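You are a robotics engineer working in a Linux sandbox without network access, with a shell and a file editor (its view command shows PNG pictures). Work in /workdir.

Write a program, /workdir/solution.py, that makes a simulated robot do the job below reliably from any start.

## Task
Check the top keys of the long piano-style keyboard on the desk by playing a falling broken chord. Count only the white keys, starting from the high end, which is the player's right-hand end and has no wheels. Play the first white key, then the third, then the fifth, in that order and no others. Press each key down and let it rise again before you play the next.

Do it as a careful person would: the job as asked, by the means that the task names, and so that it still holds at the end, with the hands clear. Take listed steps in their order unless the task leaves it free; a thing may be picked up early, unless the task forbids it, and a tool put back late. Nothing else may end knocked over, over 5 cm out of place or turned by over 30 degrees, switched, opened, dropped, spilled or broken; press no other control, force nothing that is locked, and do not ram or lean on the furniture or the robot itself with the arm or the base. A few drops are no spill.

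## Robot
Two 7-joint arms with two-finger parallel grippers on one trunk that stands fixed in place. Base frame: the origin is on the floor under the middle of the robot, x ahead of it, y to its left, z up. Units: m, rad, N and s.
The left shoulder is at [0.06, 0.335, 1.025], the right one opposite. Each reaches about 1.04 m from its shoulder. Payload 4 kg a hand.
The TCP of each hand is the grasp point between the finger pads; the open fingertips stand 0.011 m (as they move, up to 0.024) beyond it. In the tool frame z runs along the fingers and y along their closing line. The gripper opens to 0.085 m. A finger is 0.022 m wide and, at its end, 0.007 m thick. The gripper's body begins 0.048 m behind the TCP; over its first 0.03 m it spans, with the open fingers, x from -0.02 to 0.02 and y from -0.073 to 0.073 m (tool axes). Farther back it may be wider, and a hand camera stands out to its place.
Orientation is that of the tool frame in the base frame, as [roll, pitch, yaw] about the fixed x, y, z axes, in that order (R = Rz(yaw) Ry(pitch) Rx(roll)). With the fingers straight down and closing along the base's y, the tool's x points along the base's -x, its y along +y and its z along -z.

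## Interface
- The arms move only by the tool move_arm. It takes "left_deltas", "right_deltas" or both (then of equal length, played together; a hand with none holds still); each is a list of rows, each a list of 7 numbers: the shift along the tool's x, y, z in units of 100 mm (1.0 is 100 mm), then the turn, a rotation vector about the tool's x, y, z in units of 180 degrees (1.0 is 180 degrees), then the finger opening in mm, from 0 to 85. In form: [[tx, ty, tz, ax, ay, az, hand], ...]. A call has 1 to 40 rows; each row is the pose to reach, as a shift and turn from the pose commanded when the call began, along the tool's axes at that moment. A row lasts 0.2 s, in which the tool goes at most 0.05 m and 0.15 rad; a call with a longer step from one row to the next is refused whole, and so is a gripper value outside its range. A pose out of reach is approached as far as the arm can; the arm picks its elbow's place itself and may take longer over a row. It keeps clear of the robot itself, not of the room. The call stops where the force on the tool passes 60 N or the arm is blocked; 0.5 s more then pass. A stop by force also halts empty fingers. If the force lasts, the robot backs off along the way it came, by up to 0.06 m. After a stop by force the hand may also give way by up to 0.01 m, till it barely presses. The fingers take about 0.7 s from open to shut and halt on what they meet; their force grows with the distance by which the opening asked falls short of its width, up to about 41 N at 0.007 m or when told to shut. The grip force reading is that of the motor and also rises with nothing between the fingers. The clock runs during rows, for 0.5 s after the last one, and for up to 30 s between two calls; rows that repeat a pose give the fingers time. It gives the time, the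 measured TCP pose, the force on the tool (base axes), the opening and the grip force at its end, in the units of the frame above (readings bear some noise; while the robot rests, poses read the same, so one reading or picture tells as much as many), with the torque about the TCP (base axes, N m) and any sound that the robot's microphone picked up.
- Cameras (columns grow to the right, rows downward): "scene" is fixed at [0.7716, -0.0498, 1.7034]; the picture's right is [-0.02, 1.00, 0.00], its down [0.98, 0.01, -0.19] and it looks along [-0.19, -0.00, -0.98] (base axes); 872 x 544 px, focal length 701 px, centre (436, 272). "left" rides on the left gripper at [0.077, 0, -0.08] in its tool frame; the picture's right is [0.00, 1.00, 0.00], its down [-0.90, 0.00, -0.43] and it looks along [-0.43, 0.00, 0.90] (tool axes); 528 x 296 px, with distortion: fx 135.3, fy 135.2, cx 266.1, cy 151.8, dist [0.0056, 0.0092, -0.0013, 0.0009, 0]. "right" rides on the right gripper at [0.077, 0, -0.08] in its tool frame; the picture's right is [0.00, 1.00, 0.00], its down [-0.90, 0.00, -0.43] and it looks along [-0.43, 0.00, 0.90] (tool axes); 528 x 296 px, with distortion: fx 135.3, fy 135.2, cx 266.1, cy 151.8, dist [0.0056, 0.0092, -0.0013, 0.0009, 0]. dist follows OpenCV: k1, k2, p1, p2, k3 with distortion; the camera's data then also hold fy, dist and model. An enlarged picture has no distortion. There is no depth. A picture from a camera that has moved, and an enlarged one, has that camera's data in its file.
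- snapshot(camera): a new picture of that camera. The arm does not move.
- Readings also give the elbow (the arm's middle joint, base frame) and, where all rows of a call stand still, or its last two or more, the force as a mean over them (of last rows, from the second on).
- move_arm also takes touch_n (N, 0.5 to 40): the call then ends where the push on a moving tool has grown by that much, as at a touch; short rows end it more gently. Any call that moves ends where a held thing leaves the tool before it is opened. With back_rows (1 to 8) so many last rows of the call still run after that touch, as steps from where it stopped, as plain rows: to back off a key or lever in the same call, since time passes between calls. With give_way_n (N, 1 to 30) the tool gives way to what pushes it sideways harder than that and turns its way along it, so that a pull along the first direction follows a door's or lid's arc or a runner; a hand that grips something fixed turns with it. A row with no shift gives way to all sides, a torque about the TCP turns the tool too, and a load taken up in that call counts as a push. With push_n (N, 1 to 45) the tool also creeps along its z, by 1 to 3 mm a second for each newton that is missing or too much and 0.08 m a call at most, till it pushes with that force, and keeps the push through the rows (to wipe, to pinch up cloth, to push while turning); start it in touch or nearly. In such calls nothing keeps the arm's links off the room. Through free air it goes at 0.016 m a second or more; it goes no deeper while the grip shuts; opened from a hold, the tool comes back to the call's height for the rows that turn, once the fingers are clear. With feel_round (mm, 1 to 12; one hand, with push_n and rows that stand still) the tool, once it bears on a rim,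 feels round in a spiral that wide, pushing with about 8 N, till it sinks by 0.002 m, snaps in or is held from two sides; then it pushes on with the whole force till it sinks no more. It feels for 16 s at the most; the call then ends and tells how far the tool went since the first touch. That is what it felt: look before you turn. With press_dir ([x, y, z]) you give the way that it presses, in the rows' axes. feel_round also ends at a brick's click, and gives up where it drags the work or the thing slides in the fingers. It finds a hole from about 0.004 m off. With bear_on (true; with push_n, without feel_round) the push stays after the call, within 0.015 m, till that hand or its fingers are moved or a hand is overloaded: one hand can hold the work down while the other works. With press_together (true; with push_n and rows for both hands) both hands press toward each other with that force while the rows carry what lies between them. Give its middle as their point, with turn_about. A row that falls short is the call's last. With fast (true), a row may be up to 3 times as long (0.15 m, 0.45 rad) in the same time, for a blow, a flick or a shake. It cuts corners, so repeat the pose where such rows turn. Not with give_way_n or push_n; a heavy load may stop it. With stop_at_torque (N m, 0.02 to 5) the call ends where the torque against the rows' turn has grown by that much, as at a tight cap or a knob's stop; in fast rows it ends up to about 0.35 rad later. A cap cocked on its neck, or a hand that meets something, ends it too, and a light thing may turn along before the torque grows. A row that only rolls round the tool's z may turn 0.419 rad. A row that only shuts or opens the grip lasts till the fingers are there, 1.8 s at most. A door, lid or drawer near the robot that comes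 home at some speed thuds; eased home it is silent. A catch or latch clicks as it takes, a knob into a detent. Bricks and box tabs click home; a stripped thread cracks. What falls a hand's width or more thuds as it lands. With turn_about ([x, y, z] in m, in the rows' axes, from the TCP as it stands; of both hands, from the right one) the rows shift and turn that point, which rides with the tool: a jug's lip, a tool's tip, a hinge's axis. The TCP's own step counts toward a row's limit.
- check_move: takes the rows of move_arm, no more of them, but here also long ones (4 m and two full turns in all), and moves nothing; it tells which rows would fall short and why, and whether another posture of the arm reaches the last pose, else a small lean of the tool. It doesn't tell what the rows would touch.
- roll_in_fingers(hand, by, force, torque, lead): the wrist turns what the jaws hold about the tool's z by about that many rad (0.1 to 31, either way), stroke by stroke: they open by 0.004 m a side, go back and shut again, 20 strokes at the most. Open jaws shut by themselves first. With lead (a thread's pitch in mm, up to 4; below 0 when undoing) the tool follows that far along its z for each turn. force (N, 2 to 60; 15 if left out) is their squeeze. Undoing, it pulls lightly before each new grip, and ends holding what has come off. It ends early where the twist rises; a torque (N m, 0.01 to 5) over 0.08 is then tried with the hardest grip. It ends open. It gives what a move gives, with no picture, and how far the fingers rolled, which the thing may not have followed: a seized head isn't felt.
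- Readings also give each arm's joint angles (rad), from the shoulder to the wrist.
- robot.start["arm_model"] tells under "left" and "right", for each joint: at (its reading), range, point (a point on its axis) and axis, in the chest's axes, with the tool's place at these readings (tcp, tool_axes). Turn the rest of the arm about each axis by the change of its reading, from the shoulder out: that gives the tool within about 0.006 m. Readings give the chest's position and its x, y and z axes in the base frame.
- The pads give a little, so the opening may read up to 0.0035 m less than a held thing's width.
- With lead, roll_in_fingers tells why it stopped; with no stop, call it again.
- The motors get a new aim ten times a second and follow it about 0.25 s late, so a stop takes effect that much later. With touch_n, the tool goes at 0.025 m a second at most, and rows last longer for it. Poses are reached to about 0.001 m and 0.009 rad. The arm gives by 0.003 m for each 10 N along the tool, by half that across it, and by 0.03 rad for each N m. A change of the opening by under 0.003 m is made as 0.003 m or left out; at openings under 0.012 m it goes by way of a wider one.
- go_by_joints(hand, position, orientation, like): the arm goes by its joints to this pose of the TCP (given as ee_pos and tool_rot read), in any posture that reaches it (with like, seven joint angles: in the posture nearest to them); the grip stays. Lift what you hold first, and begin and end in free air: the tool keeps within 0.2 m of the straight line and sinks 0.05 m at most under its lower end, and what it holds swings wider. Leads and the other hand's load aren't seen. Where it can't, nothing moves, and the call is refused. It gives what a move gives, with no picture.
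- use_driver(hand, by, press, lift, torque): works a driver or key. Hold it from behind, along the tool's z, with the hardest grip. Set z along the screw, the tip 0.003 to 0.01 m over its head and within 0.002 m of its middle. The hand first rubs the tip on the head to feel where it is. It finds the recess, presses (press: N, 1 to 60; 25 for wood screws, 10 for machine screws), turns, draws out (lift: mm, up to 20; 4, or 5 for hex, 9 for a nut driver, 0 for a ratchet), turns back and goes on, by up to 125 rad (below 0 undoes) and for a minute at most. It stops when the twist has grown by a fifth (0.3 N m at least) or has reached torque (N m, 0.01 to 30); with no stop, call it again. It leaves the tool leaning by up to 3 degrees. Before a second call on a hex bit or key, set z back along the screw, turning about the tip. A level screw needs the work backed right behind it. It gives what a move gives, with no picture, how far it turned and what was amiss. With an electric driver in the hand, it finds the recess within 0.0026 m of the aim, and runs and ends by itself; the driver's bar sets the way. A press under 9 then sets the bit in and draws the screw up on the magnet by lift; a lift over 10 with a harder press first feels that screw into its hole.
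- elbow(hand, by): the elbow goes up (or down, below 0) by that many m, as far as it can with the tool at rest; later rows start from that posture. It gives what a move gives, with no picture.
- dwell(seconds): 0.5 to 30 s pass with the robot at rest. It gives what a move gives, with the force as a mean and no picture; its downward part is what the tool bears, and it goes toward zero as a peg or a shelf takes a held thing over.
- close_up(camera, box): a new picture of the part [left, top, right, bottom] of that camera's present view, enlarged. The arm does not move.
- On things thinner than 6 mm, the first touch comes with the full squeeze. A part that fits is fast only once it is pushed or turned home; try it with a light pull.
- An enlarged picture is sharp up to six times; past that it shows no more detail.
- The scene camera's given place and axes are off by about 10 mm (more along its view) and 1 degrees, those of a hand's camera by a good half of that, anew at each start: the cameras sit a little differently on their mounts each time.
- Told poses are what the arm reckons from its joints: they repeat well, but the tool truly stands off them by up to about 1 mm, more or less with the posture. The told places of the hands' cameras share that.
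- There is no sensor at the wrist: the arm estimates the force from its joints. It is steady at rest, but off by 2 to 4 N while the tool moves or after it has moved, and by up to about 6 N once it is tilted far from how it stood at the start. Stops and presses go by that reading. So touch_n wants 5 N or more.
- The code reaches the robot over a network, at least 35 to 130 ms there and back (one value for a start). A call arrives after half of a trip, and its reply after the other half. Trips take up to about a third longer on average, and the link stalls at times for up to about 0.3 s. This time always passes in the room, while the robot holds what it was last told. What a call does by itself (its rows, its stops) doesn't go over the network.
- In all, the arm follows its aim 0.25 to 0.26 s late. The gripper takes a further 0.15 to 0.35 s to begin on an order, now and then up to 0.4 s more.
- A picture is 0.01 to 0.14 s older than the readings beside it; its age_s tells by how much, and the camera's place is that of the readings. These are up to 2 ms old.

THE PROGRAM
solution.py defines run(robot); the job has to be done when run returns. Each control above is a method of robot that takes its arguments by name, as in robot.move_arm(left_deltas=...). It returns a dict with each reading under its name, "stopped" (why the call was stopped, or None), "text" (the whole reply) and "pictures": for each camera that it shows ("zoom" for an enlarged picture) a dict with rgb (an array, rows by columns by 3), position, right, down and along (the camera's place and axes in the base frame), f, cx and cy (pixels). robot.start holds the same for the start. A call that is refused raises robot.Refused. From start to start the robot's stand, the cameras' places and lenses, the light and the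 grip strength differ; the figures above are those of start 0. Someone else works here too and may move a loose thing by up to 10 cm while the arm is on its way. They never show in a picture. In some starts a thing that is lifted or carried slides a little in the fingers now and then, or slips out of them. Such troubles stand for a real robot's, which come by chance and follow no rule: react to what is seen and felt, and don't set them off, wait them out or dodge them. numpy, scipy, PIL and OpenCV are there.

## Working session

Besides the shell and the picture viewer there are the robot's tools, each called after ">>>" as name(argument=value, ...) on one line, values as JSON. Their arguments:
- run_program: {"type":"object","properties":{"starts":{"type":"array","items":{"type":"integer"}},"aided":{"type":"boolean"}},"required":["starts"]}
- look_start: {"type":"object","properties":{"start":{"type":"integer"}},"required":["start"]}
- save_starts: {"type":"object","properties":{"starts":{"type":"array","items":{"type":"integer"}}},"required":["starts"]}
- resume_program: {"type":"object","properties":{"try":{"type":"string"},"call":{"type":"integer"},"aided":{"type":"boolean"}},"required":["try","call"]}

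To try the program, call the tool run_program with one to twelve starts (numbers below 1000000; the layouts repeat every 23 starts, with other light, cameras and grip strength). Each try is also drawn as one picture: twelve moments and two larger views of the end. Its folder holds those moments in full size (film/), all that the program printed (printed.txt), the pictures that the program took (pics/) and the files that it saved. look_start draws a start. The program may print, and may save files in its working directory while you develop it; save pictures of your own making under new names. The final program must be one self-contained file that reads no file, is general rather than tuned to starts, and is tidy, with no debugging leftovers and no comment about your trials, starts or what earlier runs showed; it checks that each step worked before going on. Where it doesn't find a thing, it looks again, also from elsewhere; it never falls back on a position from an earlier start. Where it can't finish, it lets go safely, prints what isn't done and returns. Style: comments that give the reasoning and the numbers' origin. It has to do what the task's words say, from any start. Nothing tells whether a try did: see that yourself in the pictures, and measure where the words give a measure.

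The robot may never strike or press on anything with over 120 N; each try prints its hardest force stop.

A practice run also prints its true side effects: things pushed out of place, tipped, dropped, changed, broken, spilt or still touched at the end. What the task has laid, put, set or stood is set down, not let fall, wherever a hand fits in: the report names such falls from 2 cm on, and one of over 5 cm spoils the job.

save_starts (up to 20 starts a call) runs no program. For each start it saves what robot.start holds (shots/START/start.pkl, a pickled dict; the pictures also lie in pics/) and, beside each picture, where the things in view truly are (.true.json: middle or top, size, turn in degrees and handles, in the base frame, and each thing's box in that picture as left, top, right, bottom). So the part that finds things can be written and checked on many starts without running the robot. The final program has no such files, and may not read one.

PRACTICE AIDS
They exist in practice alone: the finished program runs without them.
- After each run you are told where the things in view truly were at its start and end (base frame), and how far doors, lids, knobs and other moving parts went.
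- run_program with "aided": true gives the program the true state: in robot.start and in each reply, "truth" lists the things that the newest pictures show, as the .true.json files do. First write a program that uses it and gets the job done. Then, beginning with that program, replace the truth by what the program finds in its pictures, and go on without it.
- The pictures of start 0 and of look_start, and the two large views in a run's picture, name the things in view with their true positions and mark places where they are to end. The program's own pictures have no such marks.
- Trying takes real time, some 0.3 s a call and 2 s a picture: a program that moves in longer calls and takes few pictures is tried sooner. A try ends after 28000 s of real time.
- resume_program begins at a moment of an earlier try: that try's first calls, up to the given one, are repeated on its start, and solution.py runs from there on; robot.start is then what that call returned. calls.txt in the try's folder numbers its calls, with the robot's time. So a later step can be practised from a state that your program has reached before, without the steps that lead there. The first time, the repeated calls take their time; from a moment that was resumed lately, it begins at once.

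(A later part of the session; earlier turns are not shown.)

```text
truly, at the start (base frame, m): C6 piano key middle [0.882, -0.145, 0.791], turned to -0.0 degrees (shut 0.0, open 3.0); A5 piano key middle [0.87, -0.099, 0.791], turned to -0.0 degrees (shut 0.0, open 3.0); F5 piano key middle [0.877, -0.052, 0.791], turned to -0.0 degrees (shut 0.0, open 3.0); shortcut pad solo button middle [0.688, -0.258, 0.806], slid to -0.0 (shut 0.0, open 0.002); shortcut pad mono button middle [0.688, -0.258, 0.786], slid to -0.0 (shut 0.0, open 0.002); shortcut pad mute button middle [0.708, -0.242, 0.806], slid to -0.0 (shut 0.0, open 0.002); Down typing key middle [0.681, 0.151, 0.775], slid to -0.0 (shut 0.0, open 0.004); Left typing key middle [0.681, 0.171, 0.775], slid to -0.0 (shut 0.0, open 0.004); Right typing key middle [0.68, 0.131, 0.775], slid to -0.0 (shut 0.0, open 0.004); RCtrl typing key middle [0.682, 0.191, 0.775], slid to -0.0 (shut 0.0, open 0.004); Menu typing key middle [0.682, 0.211, 0.775], slid to -0.0 (shut 0.0, open 0.004); AltGr typing key middle [0.683, 0.231, 0.775], slid to -0.0 (shut 0.0, open 0.004); shortcut pad next button middle [0.688, -0.258, 0.766], slid to -0.0 (shut 0.0, open 0.002); shortcut pad new button middle [0.708, -0.242, 0.786], slid to -0.0 (shut 0.0, open 0.002); Up typing key middle [0.701, 0.15, 0.776], slid to -0.0 (shut 0.0, open 0.004); RShift typing key middle [0.702, 0.178, 0.776], slid to -0.0 (shut 0.0, open 0.004)
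truly, at the end (base frame, m): C6 piano key middle [0.882, -0.145, 0.791], turned to -0.0 degrees (shut 0.0, open 3.0); A5 piano key middle [0.87, -0.099, 0.791], turned to -0.0 degrees (shut 0.0, open 3.0); F5 piano key middle [0.877, -0.052, 0.791], turned to -0.0 degrees (shut 0.0, open 3.0); shortcut pad solo button middle [0.688, -0.258, 0.806], slid to -0.0 (shut 0.0, open 0.002); Space typing key middle [0.685, 0.303, 0.775], slid to -0.0 (shut 0.0, open 0.004); shortcut pad mono button middle [0.688, -0.258, 0.786], slid to -0.0 (shut 0.0, open 0.002); Alt typing key middle [0.687, 0.378, 0.775], slid to -0.0 (shut 0.0, open 0.004); shortcut pad mute button middle [0.708, -0.242, 0.806], slid to -0.0 (shut 0.0, open 0.002); Fn typing key middle [0.687, 0.403, 0.775], slid to -0.0 (shut 0.0, open 0.004); V typing key middle [0.706, 0.325, 0.776], slid to -0.0 (shut 0.0, open 0.004); C typing key middle [0.706, 0.345, 0.776], slid to -0.0 (shut 0.0, open 0.004); B typing key middle [0.705, 0.305, 0.776], slid to -0.0 (shut 0.0, open 0.004); AltGr typing key middle [0.683, 0.231, 0.775], slid to -0.0 (shut 0.0, open 0.004); X typing key middle [0.707, 0.365, 0.776], slid to -0.0 (shut 0.0, open 0.004); Ctrl typing key middle [0.688, 0.428, 0.775], slid to -0.0 (shut 0.0, open 0.004); N typing key middle [0.705, 0.285, 0.776], slid to -0.0 (shut 0.0, open 0.004)
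truly, parts that move: C6 piano key turns from 0 (shut) to 3 (open) degrees: -0 at the start, -0 to 3.2 on the way, -0 at the end; A5 piano key turns from 0 (shut) to 3 (open) degrees: -0 at the start, -0 to 3.2 on the way, -0 at the end; F5 piano key turns from 0 (shut) to 3 (open) degrees: -0 at the start, -0 to 3.2 on the way, -0 at the end; shortcut pad solo button slides from 0 (shut) to 2 (open) mm: -0 at the start, -0 to -0 on the way, -0 at the end; shortcut pad mono button slides from 0 (shut) to 2 (open) mm: -0 at the start, -0 to -0 on the way, -0 at the end; shortcut pad mute button slides from 0 (shut) to 2 (open) mm: -0 at the start, -0 to -0 on the way, -0 at the end; Down typing key slides from 0 (shut) to 4 (open) mm: -0 at the start, -0 to -0 on the way, -0 at the end; Left typing key slides from 0 (shut) to 4 (open) mm: -0 at the start, -0 to -0 on the way, -0 at the end
Done: played white keys [1, 3, 5] from the high end, and each rose again.

start 655321: the program ran to its end; ended at 65 s after 40 calls; force stops 0; side effects: none; picture: runs/023_start655321/film.png
truly, at the start (base frame, m): C6 piano key middle [0.882, -0.095, 0.791], turned to -0.0 degrees (shut 0.0, open 3.0); A5 piano key middle [0.87, -0.049, 0.791], turned to -0.0 degrees (shut 0.0, open 3.0); F5 piano key middle [0.877, -0.002, 0.791], turned to -0.0 degrees (shut 0.0, open 3.0); shortcut pad solo button middle [0.688, -0.208, 0.806], slid to -0.0 (shut 0.0, open 0.002); shortcut pad mono button middle [0.688, -0.208, 0.786], slid to -0.0 (shut 0.0, open 0.002); shortcut pad mute button middle [0.708, -0.192, 0.806], slid to -0.0 (shut 0.0, open 0.002); shortcut pad next button middle [0.688, -0.208, 0.766], slid to -0.0 (shut 0.0, open 0.002); shortcut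 pad new button middle [0.708, -0.192, 0.786], slid to -0.0 (shut 0.0, open 0.002); shortcut pad mark button middle [0.729, -0.176, 0.806], slid to -0.0 (shut 0.0, open 0.002); shortcut pad middle [0.735, -0.205, 0.789], turned -142.0 degrees; shortcut pad back button middle [0.708, -0.192, 0.766], slid to -0.0 (shut 0.0, open 0.002); shortcut pad bounce button middle [0.729, -0.176, 0.786], slid to -0.0 (shut 0.0, open 0.002); shortcut pad click button middle [0.749, -0.16, 0.806], slid to -0.0 (shut 0.0, open 0.002); shortcut pad zoom button middle [0.729, -0.176, 0.766], slid to -0.0 (shut 0.0, open 0.002); shortcut pad arm button middle [0.749, -0.16, 0.786], slid to -0.0 (shut 0.0, open 0.002); Down typing key middle [0.681, 0.201, 0.775], slid to -0.0 (shut 0.0, open 0.004)
truly, at the end (base frame, m): C6 piano key middle [0.882, -0.095, 0.791], turned to -0.0 degrees (shut 0.0, open 3.0); A5 piano key middle [0.87, -0.049, 0.791], turned to -0.0 degrees (shut 0.0, open 3.0); F5 piano key middle [0.877, -0.002, 0.791], turned to -0.0 degrees (shut 0.0, open 3.0); Space typing key middle [0.685, 0.353, 0.775], slid to -0.0 (shut 0.0, open 0.004); AltGr typing key middle [0.683, 0.281, 0.775], slid to -0.0 (shut 0.0, open 0.004); shortcut pad solo button middle [0.688, -0.208, 0.806], slid to -0.0 (shut 0.0, open 0.002); Menu typing key middle [0.682, 0.261, 0.775], slid to -0.0 (shut 0.0, open 0.004); N typing key middle [0.705, 0.335, 0.776], slid to -0.0 (shut 0.0, open 0.004); RCtrl typing key middle [0.682, 0.241, 0.775], slid to -0.0 (shut 0.0, open 0.004); M typing key middle [0.704, 0.315, 0.776], slid to -0.0 (shut 0.0, open 0.004); B typing key middle [0.705, 0.355, 0.776], slid to -0.0 (shut 0.0, open 0.004); Alt typing key middle [0.687, 0.428, 0.775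], slid to -0.0 (shut 0.0, open 0.004); comma typing key middle [0.704, 0.295, 0.776], slid to -0.0 (shut 0.0, open 0.004); V typing key middle [0.706, 0.375, 0.776], slid to -0.0 (shut 0.0, open 0.004); dot typing key middle [0.703, 0.275, 0.776], slid to -0.0 (shut 0.0, open 0.004); Left typing key middle [0.681, 0.221, 0.775], slid to -0.0 (shut 0.0, open 0.004)
truly, parts that move: C6 piano key turns from 0 (shut) to 3 (open) degrees: -0 at the start, -0 to 3.2 on the way, -0 at the end; A5 piano key turns from 0 (shut) to 3 (open) degrees: -0 at the start, -0 to 3.2 on the way, -0 at the end; F5 piano key turns from 0 (shut) to 3 (open) degrees: -0 at the start, -0 to 3.2 on the way, -0 at the end; shortcut pad solo button slides from 0 (shut) to 2 (open) mm: -0 at the start, -0 to -0 on the way, -0 at the end; shortcut pad mono button slides from 0 (shut) to 2 (open) mm: -0 at the start, -0 to -0 on the way, -0 at the end; shortcut pad mute button slides from 0 (shut) to 2 (open) mm: -0 at the start, -0 to -0 on the way, -0 at the end; shortcut pad next button slides from 0 (shut) to 2 (open) mm: -0 at the start, -0 to -0 on the way, -0 at the end; shortcut pad new button slides from 0 (shut) to 2 (open) mm: -0 at the start, -0 to -0 on the way, -0 at the end
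Done: played white keys [1, 3, 5] from the high end, and each rose again.

start 871234: the program ran to its end; ended at 63 s after 41 calls; force stops 0; side effects: none; picture: runs/023_start871234/film.png
truly, at the start (base frame, m): C6 piano key middle [0.882, -0.095, 0.791], turned to -0.0 degrees (shut 0.0, open 3.0); A5 piano key middle [0.87, -0.049, 0.791], turned to -0.0 degrees (shut 0.0, open 3.0); F5 piano key middle [0.877, -0.002, 0.791], turned to -0.0 degrees (shut 0.0, open 3.0); Right typing key middle [0.68, 0.181, 0.775], slid to -0.0 (shut 0.0, open 0.004); Down typing key middle [0.681, 0.201, 0.775], slid to -0.0 (shut 0.0, open 0.004); Left typing key middle [0.681, 0.221, 0.775], slid to -0.0 (shut 0.0, open 0.004); shortcut pad solo button middle [0.688, -0.208, 0.806], slid to -0.0 (shut 0.0, open 0.002); RCtrl typing key middle [0.682, 0.241, 0.775], slid to -0.0 (shut 0.0, open 0.004); Menu typing key middle [0.682, 0.261, 0.775], slid to -0.0 (shut 0.0, open 0.004); PgDn typing key middle [0.701, 0.18, 0.776], slid to -0.0 (shut 0.0, open 0.004); Up typing key middle [0.701, 0.2, 0.776], slid to -0.0 (shut 0.0, open 0.004); RShift typing key middle [0.702, 0.228, 0.776], slid to -0.0 (shut 0.0, open 0.004); AltGr typing key middle [0.683, 0.281, 0.775], slid to -0.0 (shut 0.0, open 0.004); shortcut pad mute button middle [0.708, -0.192, 0.806], slid to -0.0 (shut 0.0, open 0.002); shortcut pad mono button middle [0.688, -0.208, 0.786], slid to -0.0 (shut 0.0, open 0.002); slash typing key middle [0.703, 0.255, 0.776], slid to -0.0 (shut 0.0, open 0.004)
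truly, at the end (base frame, m): C6 piano key middle [0.882, -0.095, 0.791], turned to -0.0 degrees (shut 0.0, open 3.0); A5 piano key middle [0.87, -0.049, 0.791], turned to -0.0 degrees (shut 0.0, open 3.0); F5 piano key middle [0.877, -0.002, 0.791], turned to -0.0 degrees (shut 0.0, open 3.0); Space typing key middle [0.685, 0.353, 0.775], slid to -0.0 (shut 0.0, open 0.004); shortcut pad solo button middle [0.688, -0.208, 0.806], slid to -0.0 (shut 0.0, open 0.002); AltGr typing key middle [0.683, 0.281, 0.775], slid to -0.0 (shut 0.0, open 0.004); Menu typing key middle [0.682, 0.261, 0.775], slid to -0.0 (shut 0.0, open 0.004); RCtrl typing key middle [0.682, 0.241, 0.775], slid to -0.0 (shut 0.0, open 0.004); N typing key middle [0.705, 0.335, 0.776], slid to -0.0 (shut 0.0, open 0.004); M typing key middle [0.704, 0.315, 0.776], slid to -0.0 (shut 0.0, open 0.004); B typing key middle [0.705, 0.355, 0.776], slid to -0.0 (shut 0.0, open 0.004); Alt typing key middle [0.687, 0.428, 0.775], slid to -0.0 (shut 0.0, open 0.004); comma typing key middle [0.704, 0.295, 0.776], slid to -0.0 (shut 0.0, open 0.004); dot typing key middle [0.703, 0.275, 0.776], slid to -0.0 (shut 0.0, open 0.004); Left typing key middle [0.681, 0.221, 0.775], slid to -0.0 (shut 0.0, open 0.004); shortcut pad mono button middle [0.688, -0.208, 0.786], slid to -0.0 (shut 0.0, open 0.002)
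truly, parts that move: C6 piano key turns from 0 (shut) to 3 (open) degrees: -0 at the start, -0 to 3.2 on the way, -0 at the end; A5 piano key turns from 0 (shut) to 3 (open) degrees: -0 at the start, -0 to 3.2 on the way, -0 at the end; F5 piano key turns from 0 (shut) to 3 (open) degrees: -0 at the start, -0 to 3.2 on the way, -0 at the end; Right typing key slides from 0 (shut) to 4 (open) mm: -0 at the start, -0 to -0 on the way, -0 at the end; Down typing key slides from 0 (shut) to 4 (open) mm: -0 at the start, -0 to -0 on the way, -0 at the end; Left typing key slides from 0 (shut) to 4 (open) mm: -0 at the start, -0 to -0 on the way, -0 at the end; shortcut pad solo button slides from 0 (shut) to 2 (open) mm: -0 at the start, -0 to -0 on the way, -0 at the end; RCtrl typing key slides from 0 (shut) to 4 (open) mm: -0 at the start, -0 to -0 on the way, -0 at the end
Done: played white keys [1, 3, 5] from the high end, and each rose again.
```

View /workdir/runs/023_start871234/film.png

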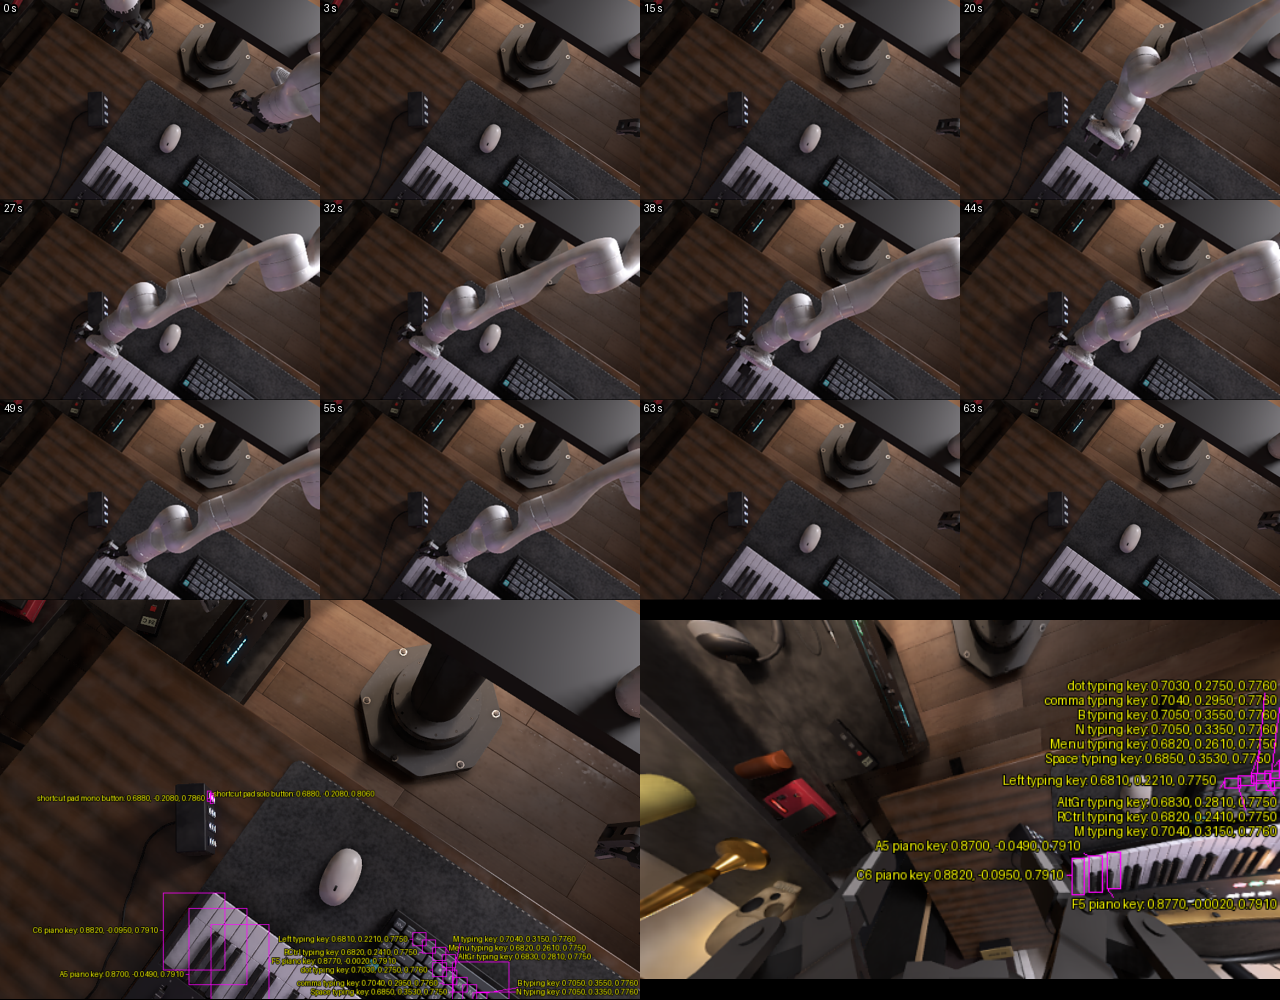

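```bash
cd /workdir && ls runs/023_start871234 runs/023_start871234/film runs/023_start871234/pics | head -70; cut -c1-220 runs/023_start871234/calls.txt; for d in runs/023_*; do echo $d $(cat $d/printed.txt | wc -l) $(cat $d/printed.txt); done
```

```text
runs/023_start871234:
calls.txt
film
film.png
pics
printed.txt
solution.py

runs/023_start871234/film:
00_0s.png
01_3s.png
02_15s.png
03_20s.png
04_27s.png
05_32s.png
06_38s.png
07_44s.png
08_49s.png
09_55s.png
10_63s.png
11_63s.png

runs/023_start871234/pics:
000_left.json
000_left.png
000_right.json
000_right.png
000_scene.json
000_scene.png
003_scene.json
003_scene.png
008_zoom.json
008_zoom.png
012_zoom.json
012_zoom.png
016_zoom.json
016_zoom.png
023_zoom.json
023_zoom.png
027_zoom.json
027_zoom.png
035_zoom.json
035_zoom.png
039_zoom.json
039_zoom.png
046_zoom.json
046_zoom.png
1 1.6 s move_arm
2 3.0 s move_arm
3 3.0 s snapshot
4 15.2 s go_by_joints
5 19.1 s move_arm
6 20.2 s dwell
7 20.3 s close_up
8 23.2 s move_arm
9 24.2 s dwell
10 24.3 s close_up
11 26.8 s move_arm
12 27.9 s dwell
13 27.9 s close_up
14 29.1 s move_arm
15 32.5 s move_arm
16 33.8 s move_arm
17 35.0 s move_arm
18 36.1 s dwell
19 36.1 s close_up
20 36.9 s move_arm
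21 38.0 s dwell
22 38.0 s close_up
23 39.5 s move_arm
24 40.3 s move_arm
25 43.6 s move_arm
26 45.0 s move_arm
27 46.2 s move_arm
28 47.2 s dwell
29 47.3 s close_up
30 48.1 s move_arm
31 49.1 s dwell
32 49.2 s close_up
33 50.2 s move_arm
34 53.4 s move_arm
35 54.7 s move_arm
36 55.9 s move_arm
37 57.0 s dwell
38 57.0 s close_up
39 58.2 s move_arm
40 59.7 s move_arm
41 62.8 s move_arm
runs/023_start246813 1 Done: played white keys [1, 3, 5] from the high end, and each rose again.
runs/023_start2917 1 Done: played white keys [1, 3, 5] from the high end, and each rose again.
runs/023_start35120 1 Done: played white keys [1, 3, 5] from the high end, and each rose again.
runs/023_start362 1 Done: played white keys [1, 3, 5] from the high end, and each rose again.
runs/023_start41 1 Done: played white keys [1, 3, 5] from the high end, and each rose again.
runs/023_start419003 1 Done: played white keys [1, 3, 5] from the high end, and each rose again.
runs/023_start58 1 Done: played white keys [1, 3, 5] from the high end, and each rose again.
runs/023_start655321 1 Done: played white keys [1, 3, 5] from the high end, and each rose again.
runs/023_start73 1 Done: played white keys [1, 3, 5] from the high end, and each rose again.
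runs/023_start871234 1 Done: played white keys [1, 3, 5] from the high end, and each rose again.
runs/023_start8844 1 Done: played white keys [1, 3, 5] from the high end, and each rose again.
runs/023_start88807 1 Done: played white keys [1, 3, 5] from the high end, and each rose again.
```

>>> run_program(starts=[47,86,531,3344,15873,47261,111213,299792,373737,561234,737373,949494])

```text
start 47: the program ran to its end; ended at 64 s after 41 calls; force stops 0; side effects: none; picture: runs/024_start47/film.png
truly, at the start (base frame, m): C6 piano key middle [0.882, -0.045, 0.791], turned to -0.0 degrees (shut 0.0, open 3.0); A5 piano key middle [0.87, 0.001, 0.791], turned to -0.0 degrees (shut 0.0, open 3.0); F5 piano key middle [0.877, 0.048, 0.791], turned to -0.0 degrees (shut 0.0, open 3.0); shortcut pad solo button middle [0.688, -0.158, 0.806], slid to -0.0 (shut 0.0, open 0.002); shortcut pad mono button middle [0.688, -0.158, 0.786], slid to -0.0 (shut 0.0, open 0.002); shortcut pad mute button middle [0.708, -0.142, 0.806], slid to -0.0 (shut 0.0, open 0.002); shortcut pad next button middle [0.688, -0.158, 0.766], slid to -0.0 (shut 0.0, open 0.002); shortcut pad new button middle [0.708, -0.142, 0.786], slid to -0.0 (shut 0.0, open 0.002); shortcut pad mark button middle [0.729, -0.126, 0.806], slid to -0.0 (shut 0.0, open 0.002); shortcut pad back button middle [0.708, -0.142, 0.766], slid to -0.0 (shut 0.0, open 0.002); shortcut pad middle [0.735, -0.155, 0.789], turned -142.0 degrees; shortcut pad bounce button middle [0.729, -0.126, 0.786], slid to -0.0 (shut 0.0, open 0.002); Down typing key middle [0.681, 0.251, 0.775], slid to -0.0 (shut 0.0, open 0.004); Left typing key middle [0.681, 0.271, 0.775], slid to -0.0 (shut 0.0,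 open 0.004); shortcut pad click button middle [0.749, -0.11, 0.806], slid to -0.0 (shut 0.0, open 0.002); Right typing key middle [0.68, 0.231, 0.775], slid to -0.0 (shut 0.0, open 0.004)
truly, at the end (base frame, m): C6 piano key middle [0.882, -0.045, 0.791], turned to -0.0 degrees (shut 0.0, open 3.0); A5 piano key middle [0.87, 0.001, 0.791], turned to -0.0 degrees (shut 0.0, open 3.0); F5 piano key middle [0.877, 0.048, 0.791], turned to -0.0 degrees (shut 0.0, open 3.0); AltGr typing key middle [0.683, 0.331, 0.775], slid to -0.0 (shut 0.0, open 0.004); Menu typing key middle [0.682, 0.311, 0.775], slid to -0.0 (shut 0.0, open 0.004); RCtrl typing key middle [0.682, 0.291, 0.775], slid to -0.0 (shut 0.0, open 0.004); Left typing key middle [0.681, 0.271, 0.775], slid to -0.0 (shut 0.0, open 0.004); Space typing key middle [0.685, 0.403, 0.775], slid to -0.0 (shut 0.0, open 0.004); Down typing key middle [0.681, 0.251, 0.775], slid to -0.0 (shut 0.0, open 0.004); dot typing key middle [0.703, 0.325, 0.776], slid to -0.0 (shut 0.0, open 0.004); comma typing key middle [0.704, 0.345, 0.776], slid to -0.0 (shut 0.0, open 0.004); slash typing key middle [0.703, 0.305, 0.776], slid to -0.0 (shut 0.0, open 0.004); M typing key middle [0.704, 0.365, 0.776], slid to -0.0 (shut 0.0, open 0.004); Right typing key middle [0.68, 0.231, 0.775], slid to -0.0 (shut 0.0, open 0.004); RShift typing key middle [0.702, 0.278, 0.776], slid to -0.0 (shut 0.0, open 0.004); N typing key middle [0.705, 0.385, 0.776], slid to -0.0 (shut 0.0, open 0.004)
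truly, parts that move: C6 piano key turns from 0 (shut) to 3 (open) degrees: -0 at the start, -0 to 3.2 on the way, -0 at the end; A5 piano key turns from 0 (shut) to 3 (open) degrees: -0 at the start, -0 to 3.2 on the way, -0 at the end; F5 piano key turns from 0 (shut) to 3 (open) degrees: -0 at the start, -0 to 3.2 on the way, -0 at the end; shortcut pad solo button slides from 0 (shut) to 2 (open) mm: -0 at the start, -0 to -0 on the way, -0 at the end; shortcut pad mono button slides from 0 (shut) to 2 (open) mm: -0 at the start, -0 to -0 on the way, -0 at the end; shortcut pad mute button slides from 0 (shut) to 2 (open) mm: -0 at the start, -0 to -0 on the way, -0 at the end; shortcut pad next button slides from 0 (shut) to 2 (open) mm: -0 at the start, -0 to -0 on the way, -0 at the end; shortcut pad new button slides from 0 (shut) to 2 (open) mm: -0 at the start, -0 to -0 on the way, -0 at the end
Done: played white keys [1, 3, 5] from the high end, and each rose again.

start 86: the program ran to its end; ended at 64 s after 40 calls; force stops 0; side effects: none; picture: runs/024_start86/film.png
truly, at the start (base frame, m): C6 piano key middle [0.882, -0.095, 0.791], turned to -0.0 degrees (shut 0.0, open 3.0); A5 piano key middle [0.87, -0.049, 0.791], turned to -0.0 degrees (shut 0.0, open 3.0); F5 piano key middle [0.877, -0.002, 0.791], turned to -0.0 degrees (shut 0.0, open 3.0); shortcut pad solo button middle [0.688, -0.208, 0.806], slid to -0.0 (shut 0.0, open 0.002); shortcut pad mono button middle [0.688, -0.208, 0.786], slid to -0.0 (shut 0.0, open 0.002); shortcut pad mute button middle [0.708, -0.192, 0.806], slid to -0.0 (shut 0.0, open 0.002); shortcut pad next button middle [0.688, -0.208, 0.766], slid to -0.0 (shut 0.0, open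 0.002); shortcut pad new button middle [0.708, -0.192, 0.786], slid to -0.0 (shut 0.0, open 0.002); shortcut pad mark button middle [0.729, -0.176, 0.806], slid to -0.0 (shut 0.0, open 0.002); shortcut pad middle [0.735, -0.205, 0.789], turned -142.0 degrees; shortcut pad click button middle [0.749, -0.16, 0.806], slid to -0.0 (shut 0.0, open 0.002); Right typing key middle [0.68, 0.181, 0.775], slid to -0.0 (shut 0.0, open 0.004); Down typing key middle [0.681, 0.201, 0.775], slid to -0.0 (shut 0.0, open 0.004); Left typing key middle [0.681, 0.221, 0.775], slid to -0.0 (shut 0.0, open 0.004); RCtrl typing key middle [0.682, 0.241, 0.775], slid to -0.0 (shut 0.0, open 0.004); PgDn typing key middle [0.701, 0.18, 0.776], slid to -0.0 (shut 0.0, open 0.004)
truly, at the end (base frame, m): C6 piano key middle [0.882, -0.095, 0.791], turned to -0.0 degrees (shut 0.0, open 3.0); A5 piano key middle [0.87, -0.049, 0.791], turned to -0.0 degrees (shut 0.0, open 3.0); F5 piano key middle [0.877, -0.002, 0.791], turned to -0.0 degrees (shut 0.0, open 3.0); shortcut pad solo button middle [0.688, -0.208, 0.806], slid to -0.0 (shut 0.0, open 0.002); Space typing key middle [0.685, 0.353, 0.775], slid to -0.0 (shut 0.0, open 0.004); AltGr typing key middle [0.683, 0.281, 0.775], slid to -0.0 (shut 0.0, open 0.004); Menu typing key middle [0.682, 0.261, 0.775], slid to -0.0 (shut 0.0, open 0.004); RCtrl typing key middle [0.682, 0.241, 0.775], slid to -0.0 (shut 0.0, open 0.004); N typing key middle [0.705, 0.335, 0.776], slid to -0.0 (shut 0.0, open 0.004); M typing key middle [0.704, 0.315, 0.776], slid to -0.0 (shut 0.0, open 0.004); B typing key middle [0.705, 0.355, 0.776], slid to -0.0 (shut 0.0, open 0.004); comma typing key middle [0.704, 0.295, 0.776], slid to -0.0 (shut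 0.0, open 0.004); Alt typing key middle [0.687, 0.428, 0.775], slid to -0.0 (shut 0.0, open 0.004); V typing key middle [0.706, 0.375, 0.776], slid to -0.0 (shut 0.0, open 0.004); shortcut pad mono button middle [0.688, -0.208, 0.786], slid to -0.0 (shut 0.0, open 0.002); dot typing key middle [0.703, 0.275, 0.776], slid to -0.0 (shut 0.0, open 0.004)
truly, parts that move: C6 piano key turns from 0 (shut) to 3 (open) degrees: -0 at the start, -0 to 3.2 on the way, -0 at the end; A5 piano key turns from 0 (shut) to 3 (open) degrees: -0 at the start, -0 to 3.2 on the way, -0 at the end; F5 piano key turns from 0 (shut) to 3 (open) degrees: -0 at the start, -0 to 3.2 on the way, -0 at the end; shortcut pad solo button slides from 0 (shut) to 2 (open) mm: -0 at the start, -0 to -0 on the way, -0 at the end; shortcut pad mono button slides from 0 (shut) to 2 (open) mm: -0 at the start, -0 to -0 on the way, -0 at the end; shortcut pad mute button slides from 0 (shut) to 2 (open) mm: -0 at the start, -0 to -0 on the way, -0 at the end; shortcut pad next button slides from 0 (shut) to 2 (open) mm: -0 at the start, -0 to -0 on the way, -0 at the end; shortcut pad new button slides from 0 (shut) to 2 (open) mm: -0 at the start, -0 to -0 on the way, -0 at the end
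Done: played white keys [1, 3, 5] from the high end, and each rose again.

start 531: the program ran to its end; ended at 63 s after 40 calls; force stops 0; side effects: none; picture: runs/024_start531/film.png
truly, at the start (base frame, m): C6 piano key middle [0.882, -0.095, 0.791], turned to -0.0 degrees (shut 0.0, open 3.0); A5 piano key middle [0.87, -0.049, 0.791], turned to -0.0 degrees (shut 0.0, open 3.0); F5 piano key middle [0.877, -0.002, 0.791], turned to -0.0 degrees (shut 0.0, open 3.0); shortcut pad solo button middle [0.688, -0.208, 0.806], slid to -0.0 (shut 0.0, open 0.002); shortcut pad mute button middle [0.708, -0.192, 0.806], slid to -0.0 (shut 0.0, open 0.002); shortcut pad mono button middle [0.688, -0.208, 0.786], slid to -0.0 (shut 0.0, open 0.002); Left typing key middle [0.681, 0.221, 0.775], slid to -0.0 (shut 0.0, open 0.004); RCtrl typing key middle [0.682, 0.241, 0.775], slid to -0.0 (shut 0.0, open 0.004); Down typing key middle [0.681, 0.201, 0.775], slid to -0.0 (shut 0.0, open 0.004); Menu typing key middle [0.682, 0.261, 0.775], slid to -0.0 (shut 0.0, open 0.004); Right typing key middle [0.68, 0.181, 0.775], slid to -0.0 (shut 0.0, open 0.004); shortcut pad new button middle [0.708, -0.192, 0.786], slid to -0.0 (shut 0.0, open 0.002); AltGr typing key middle [0.683, 0.281, 0.775], slid to -0.0 (shut 0.0, open 0.004); shortcut pad next button middle [0.688, -0.208, 0.766], slid to -0.0 (shut 0.0, open 0.002); shortcut pad mark button middle [0.729, -0.176, 0.806], slid to -0.0 (shut 0.0, open 0.002); RShift typing key middle [0.702, 0.228, 0.776], slid to -0.0 (shut 0.0, open 0.004)
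truly, at the end (base frame, m): C6 piano key middle [0.882, -0.095, 0.791], turned to -0.0 degrees (shut 0.0, open 3.0); A5 piano key middle [0.87, -0.049, 0.791], turned to -0.0 degrees (shut 0.0, open 3.0); F5 piano key middle [0.877, -0.002, 0.791], turned to -0.0 degrees (shut 0.0, open 3.0); Space typing key middle [0.685, 0.353, 0.775], slid to -0.0 (shut 0.0, open 0.004); shortcut pad solo button middle [0.688, -0.208, 0.806], slid to -0.0 (shut 0.0, open 0.002); AltGr typing key middle [0.683, 0.281, 0.775], slid to -0.0 (shut 0.0, open 0.004); Menu typing key middle [0.682, 0.261, 0.775], slid to -0.0 (shut 0.0, open 0.004); RCtrl typing key middle [0.682, 0.241, 0.775], slid to -0.0 (shut 0.0, open 0.004); N typing key middle [0.705, 0.335, 0.776], slid to -0.0 (shut 0.0, open 0.004); M typing key middle [0.704, 0.315, 0.776], slid to -0.0 (shut 0.0, open 0.004); B typing key middle [0.705, 0.355, 0.776], slid to -0.0 (shut 0.0, open 0.004); comma typing key middle [0.704, 0.295, 0.776], slid to -0.0 (shut 0.0, open 0.004); Alt typing key middle [0.687, 0.428, 0.775], slid to -0.0 (shut 0.0, open 0.004); V typing key middle [0.706, 0.375, 0.776], slid to -0.0 (shut 0.0, open 0.004); dot typing key middle [0.703, 0.275, 0.776], slid to -0.0 (shut 0.0, open 0.004); shortcut pad mono button middle [0.688, -0.208, 0.786], slid to -0.0 (shut 0.0, open 0.002)
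truly, parts that move: C6 piano key turns from 0 (shut) to 3 (open) degrees: -0 at the start, -0 to 3.2 on the way, -0 at the end; A5 piano key turns from 0 (shut) to 3 (open) degrees: -0 at the start, -0 to 3.2 on the way, -0 at the end; F5 piano key turns from 0 (shut) to 3 (open) degrees: -0 at the start, -0 to 3.2 on the way, -0 at the end; shortcut pad solo button slides from 0 (shut) to 2 (open) mm: -0 at the start, -0 to -0 on the way, -0 at the end; shortcut pad mute button slides from 0 (shut) to 2 (open) mm: -0 at the start, -0 to -0 on the way, -0 at the end; shortcut pad mono button slides from 0 (shut) to 2 (open) mm: -0 at the start, -0 to -0 on the way, -0 at the end; Left typing key slides from 0 (shut) to 4 (open) mm: -0 at the start, -0 to -0 on the way, -0 at the end; RCtrl typing key slides from 0 (shut) to 4 (open) mm: -0 at the start, -0 to -0 on the way, -0 at the end
Done: played white keys [1, 3, 5] from the high end, and each rose again.

start 3344: the program ran to its end; ended at 65 s after 40 calls; force stops 0; side effects: none; picture: runs/024_start3344/film.png
truly, at the start (base frame, m): C6 piano key middle [0.882, -0.145, 0.791], turned to -0.0 degrees (shut 0.0, open 3.0); A5 piano key middle [0.87, -0.099, 0.791], turned to -0.0 degrees (shut 0.0, open 3.0); F5 piano key middle [0.877, -0.052, 0.791], turned to -0.0 degrees (shut 0.0, open 3.0); shortcut pad solo button middle [0.688, -0.258, 0.806], slid to -0.0 (shut 0.0, open 0.002); shortcut pad mono button middle [0.688, -0.258, 0.786], slid to -0.0 (shut 0.0, open 0.002); shortcut pad mute button middle [0.708, -0.242, 0.806], slid to -0.0 (shut 0.0, open 0.002); shortcut pad next button middle [0.688, -0.258, 0.766], slid to -0.0 (shut 0.0, open 0.002); shortcut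 pad new button middle [0.708, -0.242, 0.786], slid to -0.0 (shut 0.0, open 0.002); shortcut pad mark button middle [0.729, -0.226, 0.806], slid to -0.0 (shut 0.0, open 0.002); shortcut pad back button middle [0.708, -0.242, 0.766], slid to -0.0 (shut 0.0, open 0.002); shortcut pad middle [0.735, -0.255, 0.789], turned -142.0 degrees; shortcut pad bounce button middle [0.729, -0.226, 0.786], slid to -0.0 (shut 0.0, open 0.002); Right typing key middle [0.68, 0.131, 0.775], slid to -0.0 (shut 0.0, open 0.004); shortcut pad click button middle [0.749, -0.21, 0.806], slid to -0.0 (shut 0.0, open 0.002); Down typing key middle [0.681, 0.151, 0.775], slid to -0.0 (shut 0.0, open 0.004); Left typing key middle [0.681, 0.171, 0.775], slid to -0.0 (shut 0.0, open 0.004)
truly, at the end (base frame, m): C6 piano key middle [0.882, -0.145, 0.791], turned to -0.0 degrees (shut 0.0, open 3.0); A5 piano key middle [0.87, -0.099, 0.791], turned to -0.0 degrees (shut 0.0, open 3.0); F5 piano key middle [0.877, -0.052, 0.791], turned to -0.0 degrees (shut 0.0, open 3.0); shortcut pad solo button middle [0.688, -0.258, 0.806], slid to -0.0 (shut 0.0, open 0.002); Space typing key middle [0.685, 0.303, 0.775], slid to -0.0 (shut 0.0, open 0.004); shortcut pad mono button middle [0.688, -0.258, 0.786], slid to -0.0 (shut 0.0, open 0.002); Alt typing key middle [0.687, 0.378, 0.775], slid to -0.0 (shut 0.0, open 0.004); shortcut pad mute button middle [0.708, -0.242, 0.806], slid to -0.0 (shut 0.0, open 0.002); Fn typing key middle [0.687, 0.403, 0.775], slid to -0.0 (shut 0.0, open 0.004); V typing key middle [0.706, 0.325, 0.776], slid to -0.0 (shut 0.0, open 0.004); C typing key middle [0.706, 0.345, 0.776], slid to -0.0 (shut 0.0, open 0.004); B typing key middle [0.705, 0.305, 0.776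], slid to -0.0 (shut 0.0, open 0.004); X typing key middle [0.707, 0.365, 0.776], slid to -0.0 (shut 0.0, open 0.004); AltGr typing key middle [0.683, 0.231, 0.775], slid to -0.0 (shut 0.0, open 0.004); Ctrl typing key middle [0.688, 0.428, 0.775], slid to -0.0 (shut 0.0, open 0.004); N typing key middle [0.705, 0.285, 0.776], slid to -0.0 (shut 0.0, open 0.004)
truly, parts that move: C6 piano key turns from 0 (shut) to 3 (open) degrees: -0 at the start, -0 to 3.2 on the way, -0 at the end; A5 piano key turns from 0 (shut) to 3 (open) degrees: -0 at the start, -0 to 3.2 on the way, -0 at the end; F5 piano key turns from 0 (shut) to 3 (open) degrees: -0 at the start, -0 to 3.2 on the way, -0 at the end; shortcut pad solo button slides from 0 (shut) to 2 (open) mm: -0 at the start, -0 to -0 on the way, -0 at the end; shortcut pad mono button slides from 0 (shut) to 2 (open) mm: -0 at the start, -0 to -0 on the way, -0 at the end; shortcut pad mute button slides from 0 (shut) to 2 (open) mm: -0 at the start, -0 to -0 on the way, -0 at the end; shortcut pad next button slides from 0 (shut) to 2 (open) mm: -0 at the start, -0 to -0 on the way, -0 at the end; shortcut pad new button slides from 0 (shut) to 2 (open) mm: -0 at the start, -0 to -0 on the way, -0 at the end
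Done: played white keys [1, 3, 5] from the high end, and each rose again.

start 15873: the program ran to its end; ended at 67 s after 40 calls; force stops 0; side effects: none; picture: runs/024_start15873/film.png
truly, at the start (base frame, m): C6 piano key middle [0.882, -0.145, 0.791], turned to -0.0 degrees (shut 0.0, open 3.0); A5 piano key middle [0.87, -0.099, 0.791], turned to -0.0 degrees (shut 0.0, open 3.0); F5 piano key middle [0.877, -0.052, 0.791], turned to -0.0 degrees (shut 0.0, open 3.0); Down typing key middle [0.681, 0.151, 0.775], slid to -0.0 (shut 0.0, open 0.004); Left typing key middle [0.681, 0.171, 0.775], slid to -0.0 (shut 0.0, open 0.004); Right typing key middle [0.68, 0.131, 0.775], slid to -0.0 (shut 0.0, open 0.004); RCtrl typing key middle [0.682, 0.191, 0.775], slid to -0.0 (shut 0.0, open 0.004); Menu typing key middle [0.682, 0.211, 0.775], slid to -0.0 (shut 0.0, open 0.004); AltGr typing key middle [0.683, 0.231, 0.775], slid to -0.0 (shut 0.0, open 0.004); Up typing key middle [0.701, 0.151, 0.776], slid to -0.0 (shut 0.0, open 0.004); RShift typing key middle [0.702, 0.178, 0.776], slid to -0.0 (shut 0.0, open 0.004); PgDn typing key middle [0.701, 0.131, 0.776], slid to -0.0 (shut 0.0, open 0.004); slash typing key middle [0.703, 0.206, 0.776], slid to -0.0 (shut 0.0, open 0.004); dot typing key middle [0.703, 0.226, 0.776], slid to -0.0 (shut 0.0, open 0.004); Enter typing key middle [0.722, 0.163, 0.777], slid to -0.0 (shut 0.0, open 0.004); comma typing key middle [0.704, 0.246, 0.776], slid to -0.0 (shut 0.0, open 0.004)
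truly, at the end (base frame, m): C6 piano key middle [0.882, -0.145, 0.791], turned to -0.0 degrees (shut 0.0, open 3.0); A5 piano key middle [0.87, -0.099, 0.791], turned to -0.0 degrees (shut 0.0, open 3.0); F5 piano key middle [0.877, -0.052, 0.791], turned to -0.0 degrees (shut 0.0, open 3.0); shortcut pad solo button middle [0.688, -0.258, 0.806], slid to -0.0 (shut 0.0, open 0.002); Space typing key middle [0.685, 0.304, 0.775], slid to -0.0 (shut 0.0, open 0.004); Alt typing key middle [0.687, 0.379, 0.775], slid to -0.0 (shut 0.0, open 0.004); shortcut pad mono button middle [0.688, -0.258, 0.786], slid to -0.0 (shut 0.0, open 0.002); shortcut pad mute button middle [0.708, -0.242, 0.806], slid to -0.0 (shut 0.0, open 0.002); Fn typing key middle [0.687, 0.404, 0.775], slid to -0.0 (shut 0.0, open 0.004); X typing key middle [0.707, 0.366, 0.776], slid to -0.0 (shut 0.0, open 0.004); AltGr typing key middle [0.683, 0.231, 0.775], slid to -0.0 (shut 0.0, open 0.004); Ctrl typing key middle [0.688, 0.429, 0.775], slid to -0.0 (shut 0.0, open 0.004); N typing key middle [0.705, 0.286, 0.776], slid to -0.0 (shut 0.0, open 0.004); Z typing key middle [0.707, 0.386, 0.776], slid to -0.0 (shut 0.0, open 0.004); M typing key middle [0.704, 0.266, 0.776], slid to -0.0 (shut 0.0, open 0.004); Menu typing key middle [0.682, 0.211, 0.775], slid to -0.0 (shut 0.0, open 0.004)
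truly, parts that move: C6 piano key turns from 0 (shut) to 3 (open) degrees: -0 at the start, -0 to 3.2 on the way, -0 at the end; A5 piano key turns from 0 (shut) to 3 (open) degrees: -0 at the start, -0 to 3.2 on the way, -0 at the end; F5 piano key turns from 0 (shut) to 3 (open) degrees: -0 at the start, -0 to 3.2 on the way, -0 at the end; Down typing key slides from 0 (shut) to 4 (open) mm: -0 at the start, -0 to -0 on the way, -0 at the end; Left typing key slides from 0 (shut) to 4 (open) mm: -0 at the start, -0 to -0 on the way, -0 at the end; Right typing key slides from 0 (shut) to 4 (open) mm: -0 at the start, -0 to -0 on the way, -0 at the end; RCtrl typing key slides from 0 (shut) to 4 (open) mm: -0 at the start, -0 to -0 on the way, -0 at the end; Menu typing key slides from 0 (shut) to 4 (open) mm: -0 at the start, -0 to -0 on the way, -0 at the end
Done: played white keys [1, 3, 5] from the high end, and each rose again.

start 47261: the program ran to its end; ended at 72 s after 44 calls; force stops 0; side effects: none; picture: runs/024_start47261/film.png
truly, at the start (base frame, m): C6 piano key middle [0.882, -0.095, 0.791], turned to -0.0 degrees (shut 0.0, open 3.0); A5 piano key middle [0.87, -0.049, 0.791], turned to -0.0 degrees (shut 0.0, open 3.0); F5 piano key middle [0.877, -0.002, 0.791], turned to -0.0 degrees (shut 0.0, open 3.0); Right typing key middle [0.68, 0.181, 0.775], slid to -0.0 (shut 0.0, open 0.004); Down typing key middle [0.681, 0.201, 0.775], slid to -0.0 (shut 0.0, open 0.004); Left typing key middle [0.681, 0.221, 0.775], slid to -0.0 (shut 0.0, open 0.004); PgDn typing key middle [0.701, 0.181, 0.776], slid to -0.0 (shut 0.0, open 0.004); computer mouse middle [0.67, 0.055, 0.766], turned -82.0 degrees; Up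 typing key middle [0.701, 0.201, 0.776], slid to -0.0 (shut 0.0, open 0.004); RCtrl typing key middle [0.682, 0.241, 0.775], slid to -0.0 (shut 0.0, open 0.004); PgUp typing key middle [0.721, 0.18, 0.777], slid to -0.0 (shut 0.0, open 0.004); RShift typing key middle [0.702, 0.228, 0.776], slid to -0.0 (shut 0.0, open 0.004); Menu typing key middle [0.682, 0.261, 0.775], slid to -0.0 (shut 0.0, open 0.004); Enter typing key middle [0.722, 0.213, 0.777], slid to -0.0 (shut 0.0, open 0.004); slash typing key middle [0.703, 0.256, 0.776], slid to -0.0 (shut 0.0, open 0.004); AltGr typing key middle [0.683, 0.281, 0.775], slid to -0.0 (shut 0.0, open 0.004)
truly, at the end (base frame, m): C6 piano key middle [0.882, -0.095, 0.791], turned to -0.0 degrees (shut 0.0, open 3.0); A5 piano key middle [0.87, -0.049, 0.791], turned to -0.0 degrees (shut 0.0, open 3.0); F5 piano key middle [0.877, -0.002, 0.791], turned to -0.0 degrees (shut 0.0, open 3.0); Space typing key middle [0.685, 0.354, 0.775], slid to -0.0 (shut 0.0, open 0.004); shortcut pad solo button middle [0.688, -0.208, 0.806], slid to -0.0 (shut 0.0, open 0.002); AltGr typing key middle [0.683, 0.281, 0.775], slid to -0.0 (shut 0.0, open 0.004); Menu typing key middle [0.682, 0.261, 0.775], slid to -0.0 (shut 0.0, open 0.004); RCtrl typing key middle [0.682, 0.241, 0.775], slid to -0.0 (shut 0.0, open 0.004); N typing key middle [0.705, 0.336, 0.776], slid to -0.0 (shut 0.0, open 0.004); M typing key middle [0.704, 0.316, 0.776], slid to -0.0 (shut 0.0, open 0.004); B typing key middle [0.705, 0.356, 0.776], slid to -0.0 (shut 0.0, open 0.004); comma typing key middle [0.704, 0.296, 0.776], slid to -0.0 (shut 0.0, open 0.004); Alt typing key middle [0.687, 0.429, 0.775], slid to -0.0 (shut 0.0, open 0.004); V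 typing key middle [0.706, 0.376, 0.776], slid to -0.0 (shut 0.0, open 0.004); dot typing key middle [0.703, 0.276, 0.776], slid to -0.0 (shut 0.0, open 0.004); shortcut pad mono button middle [0.688, -0.208, 0.786], slid to -0.0 (shut 0.0, open 0.002)
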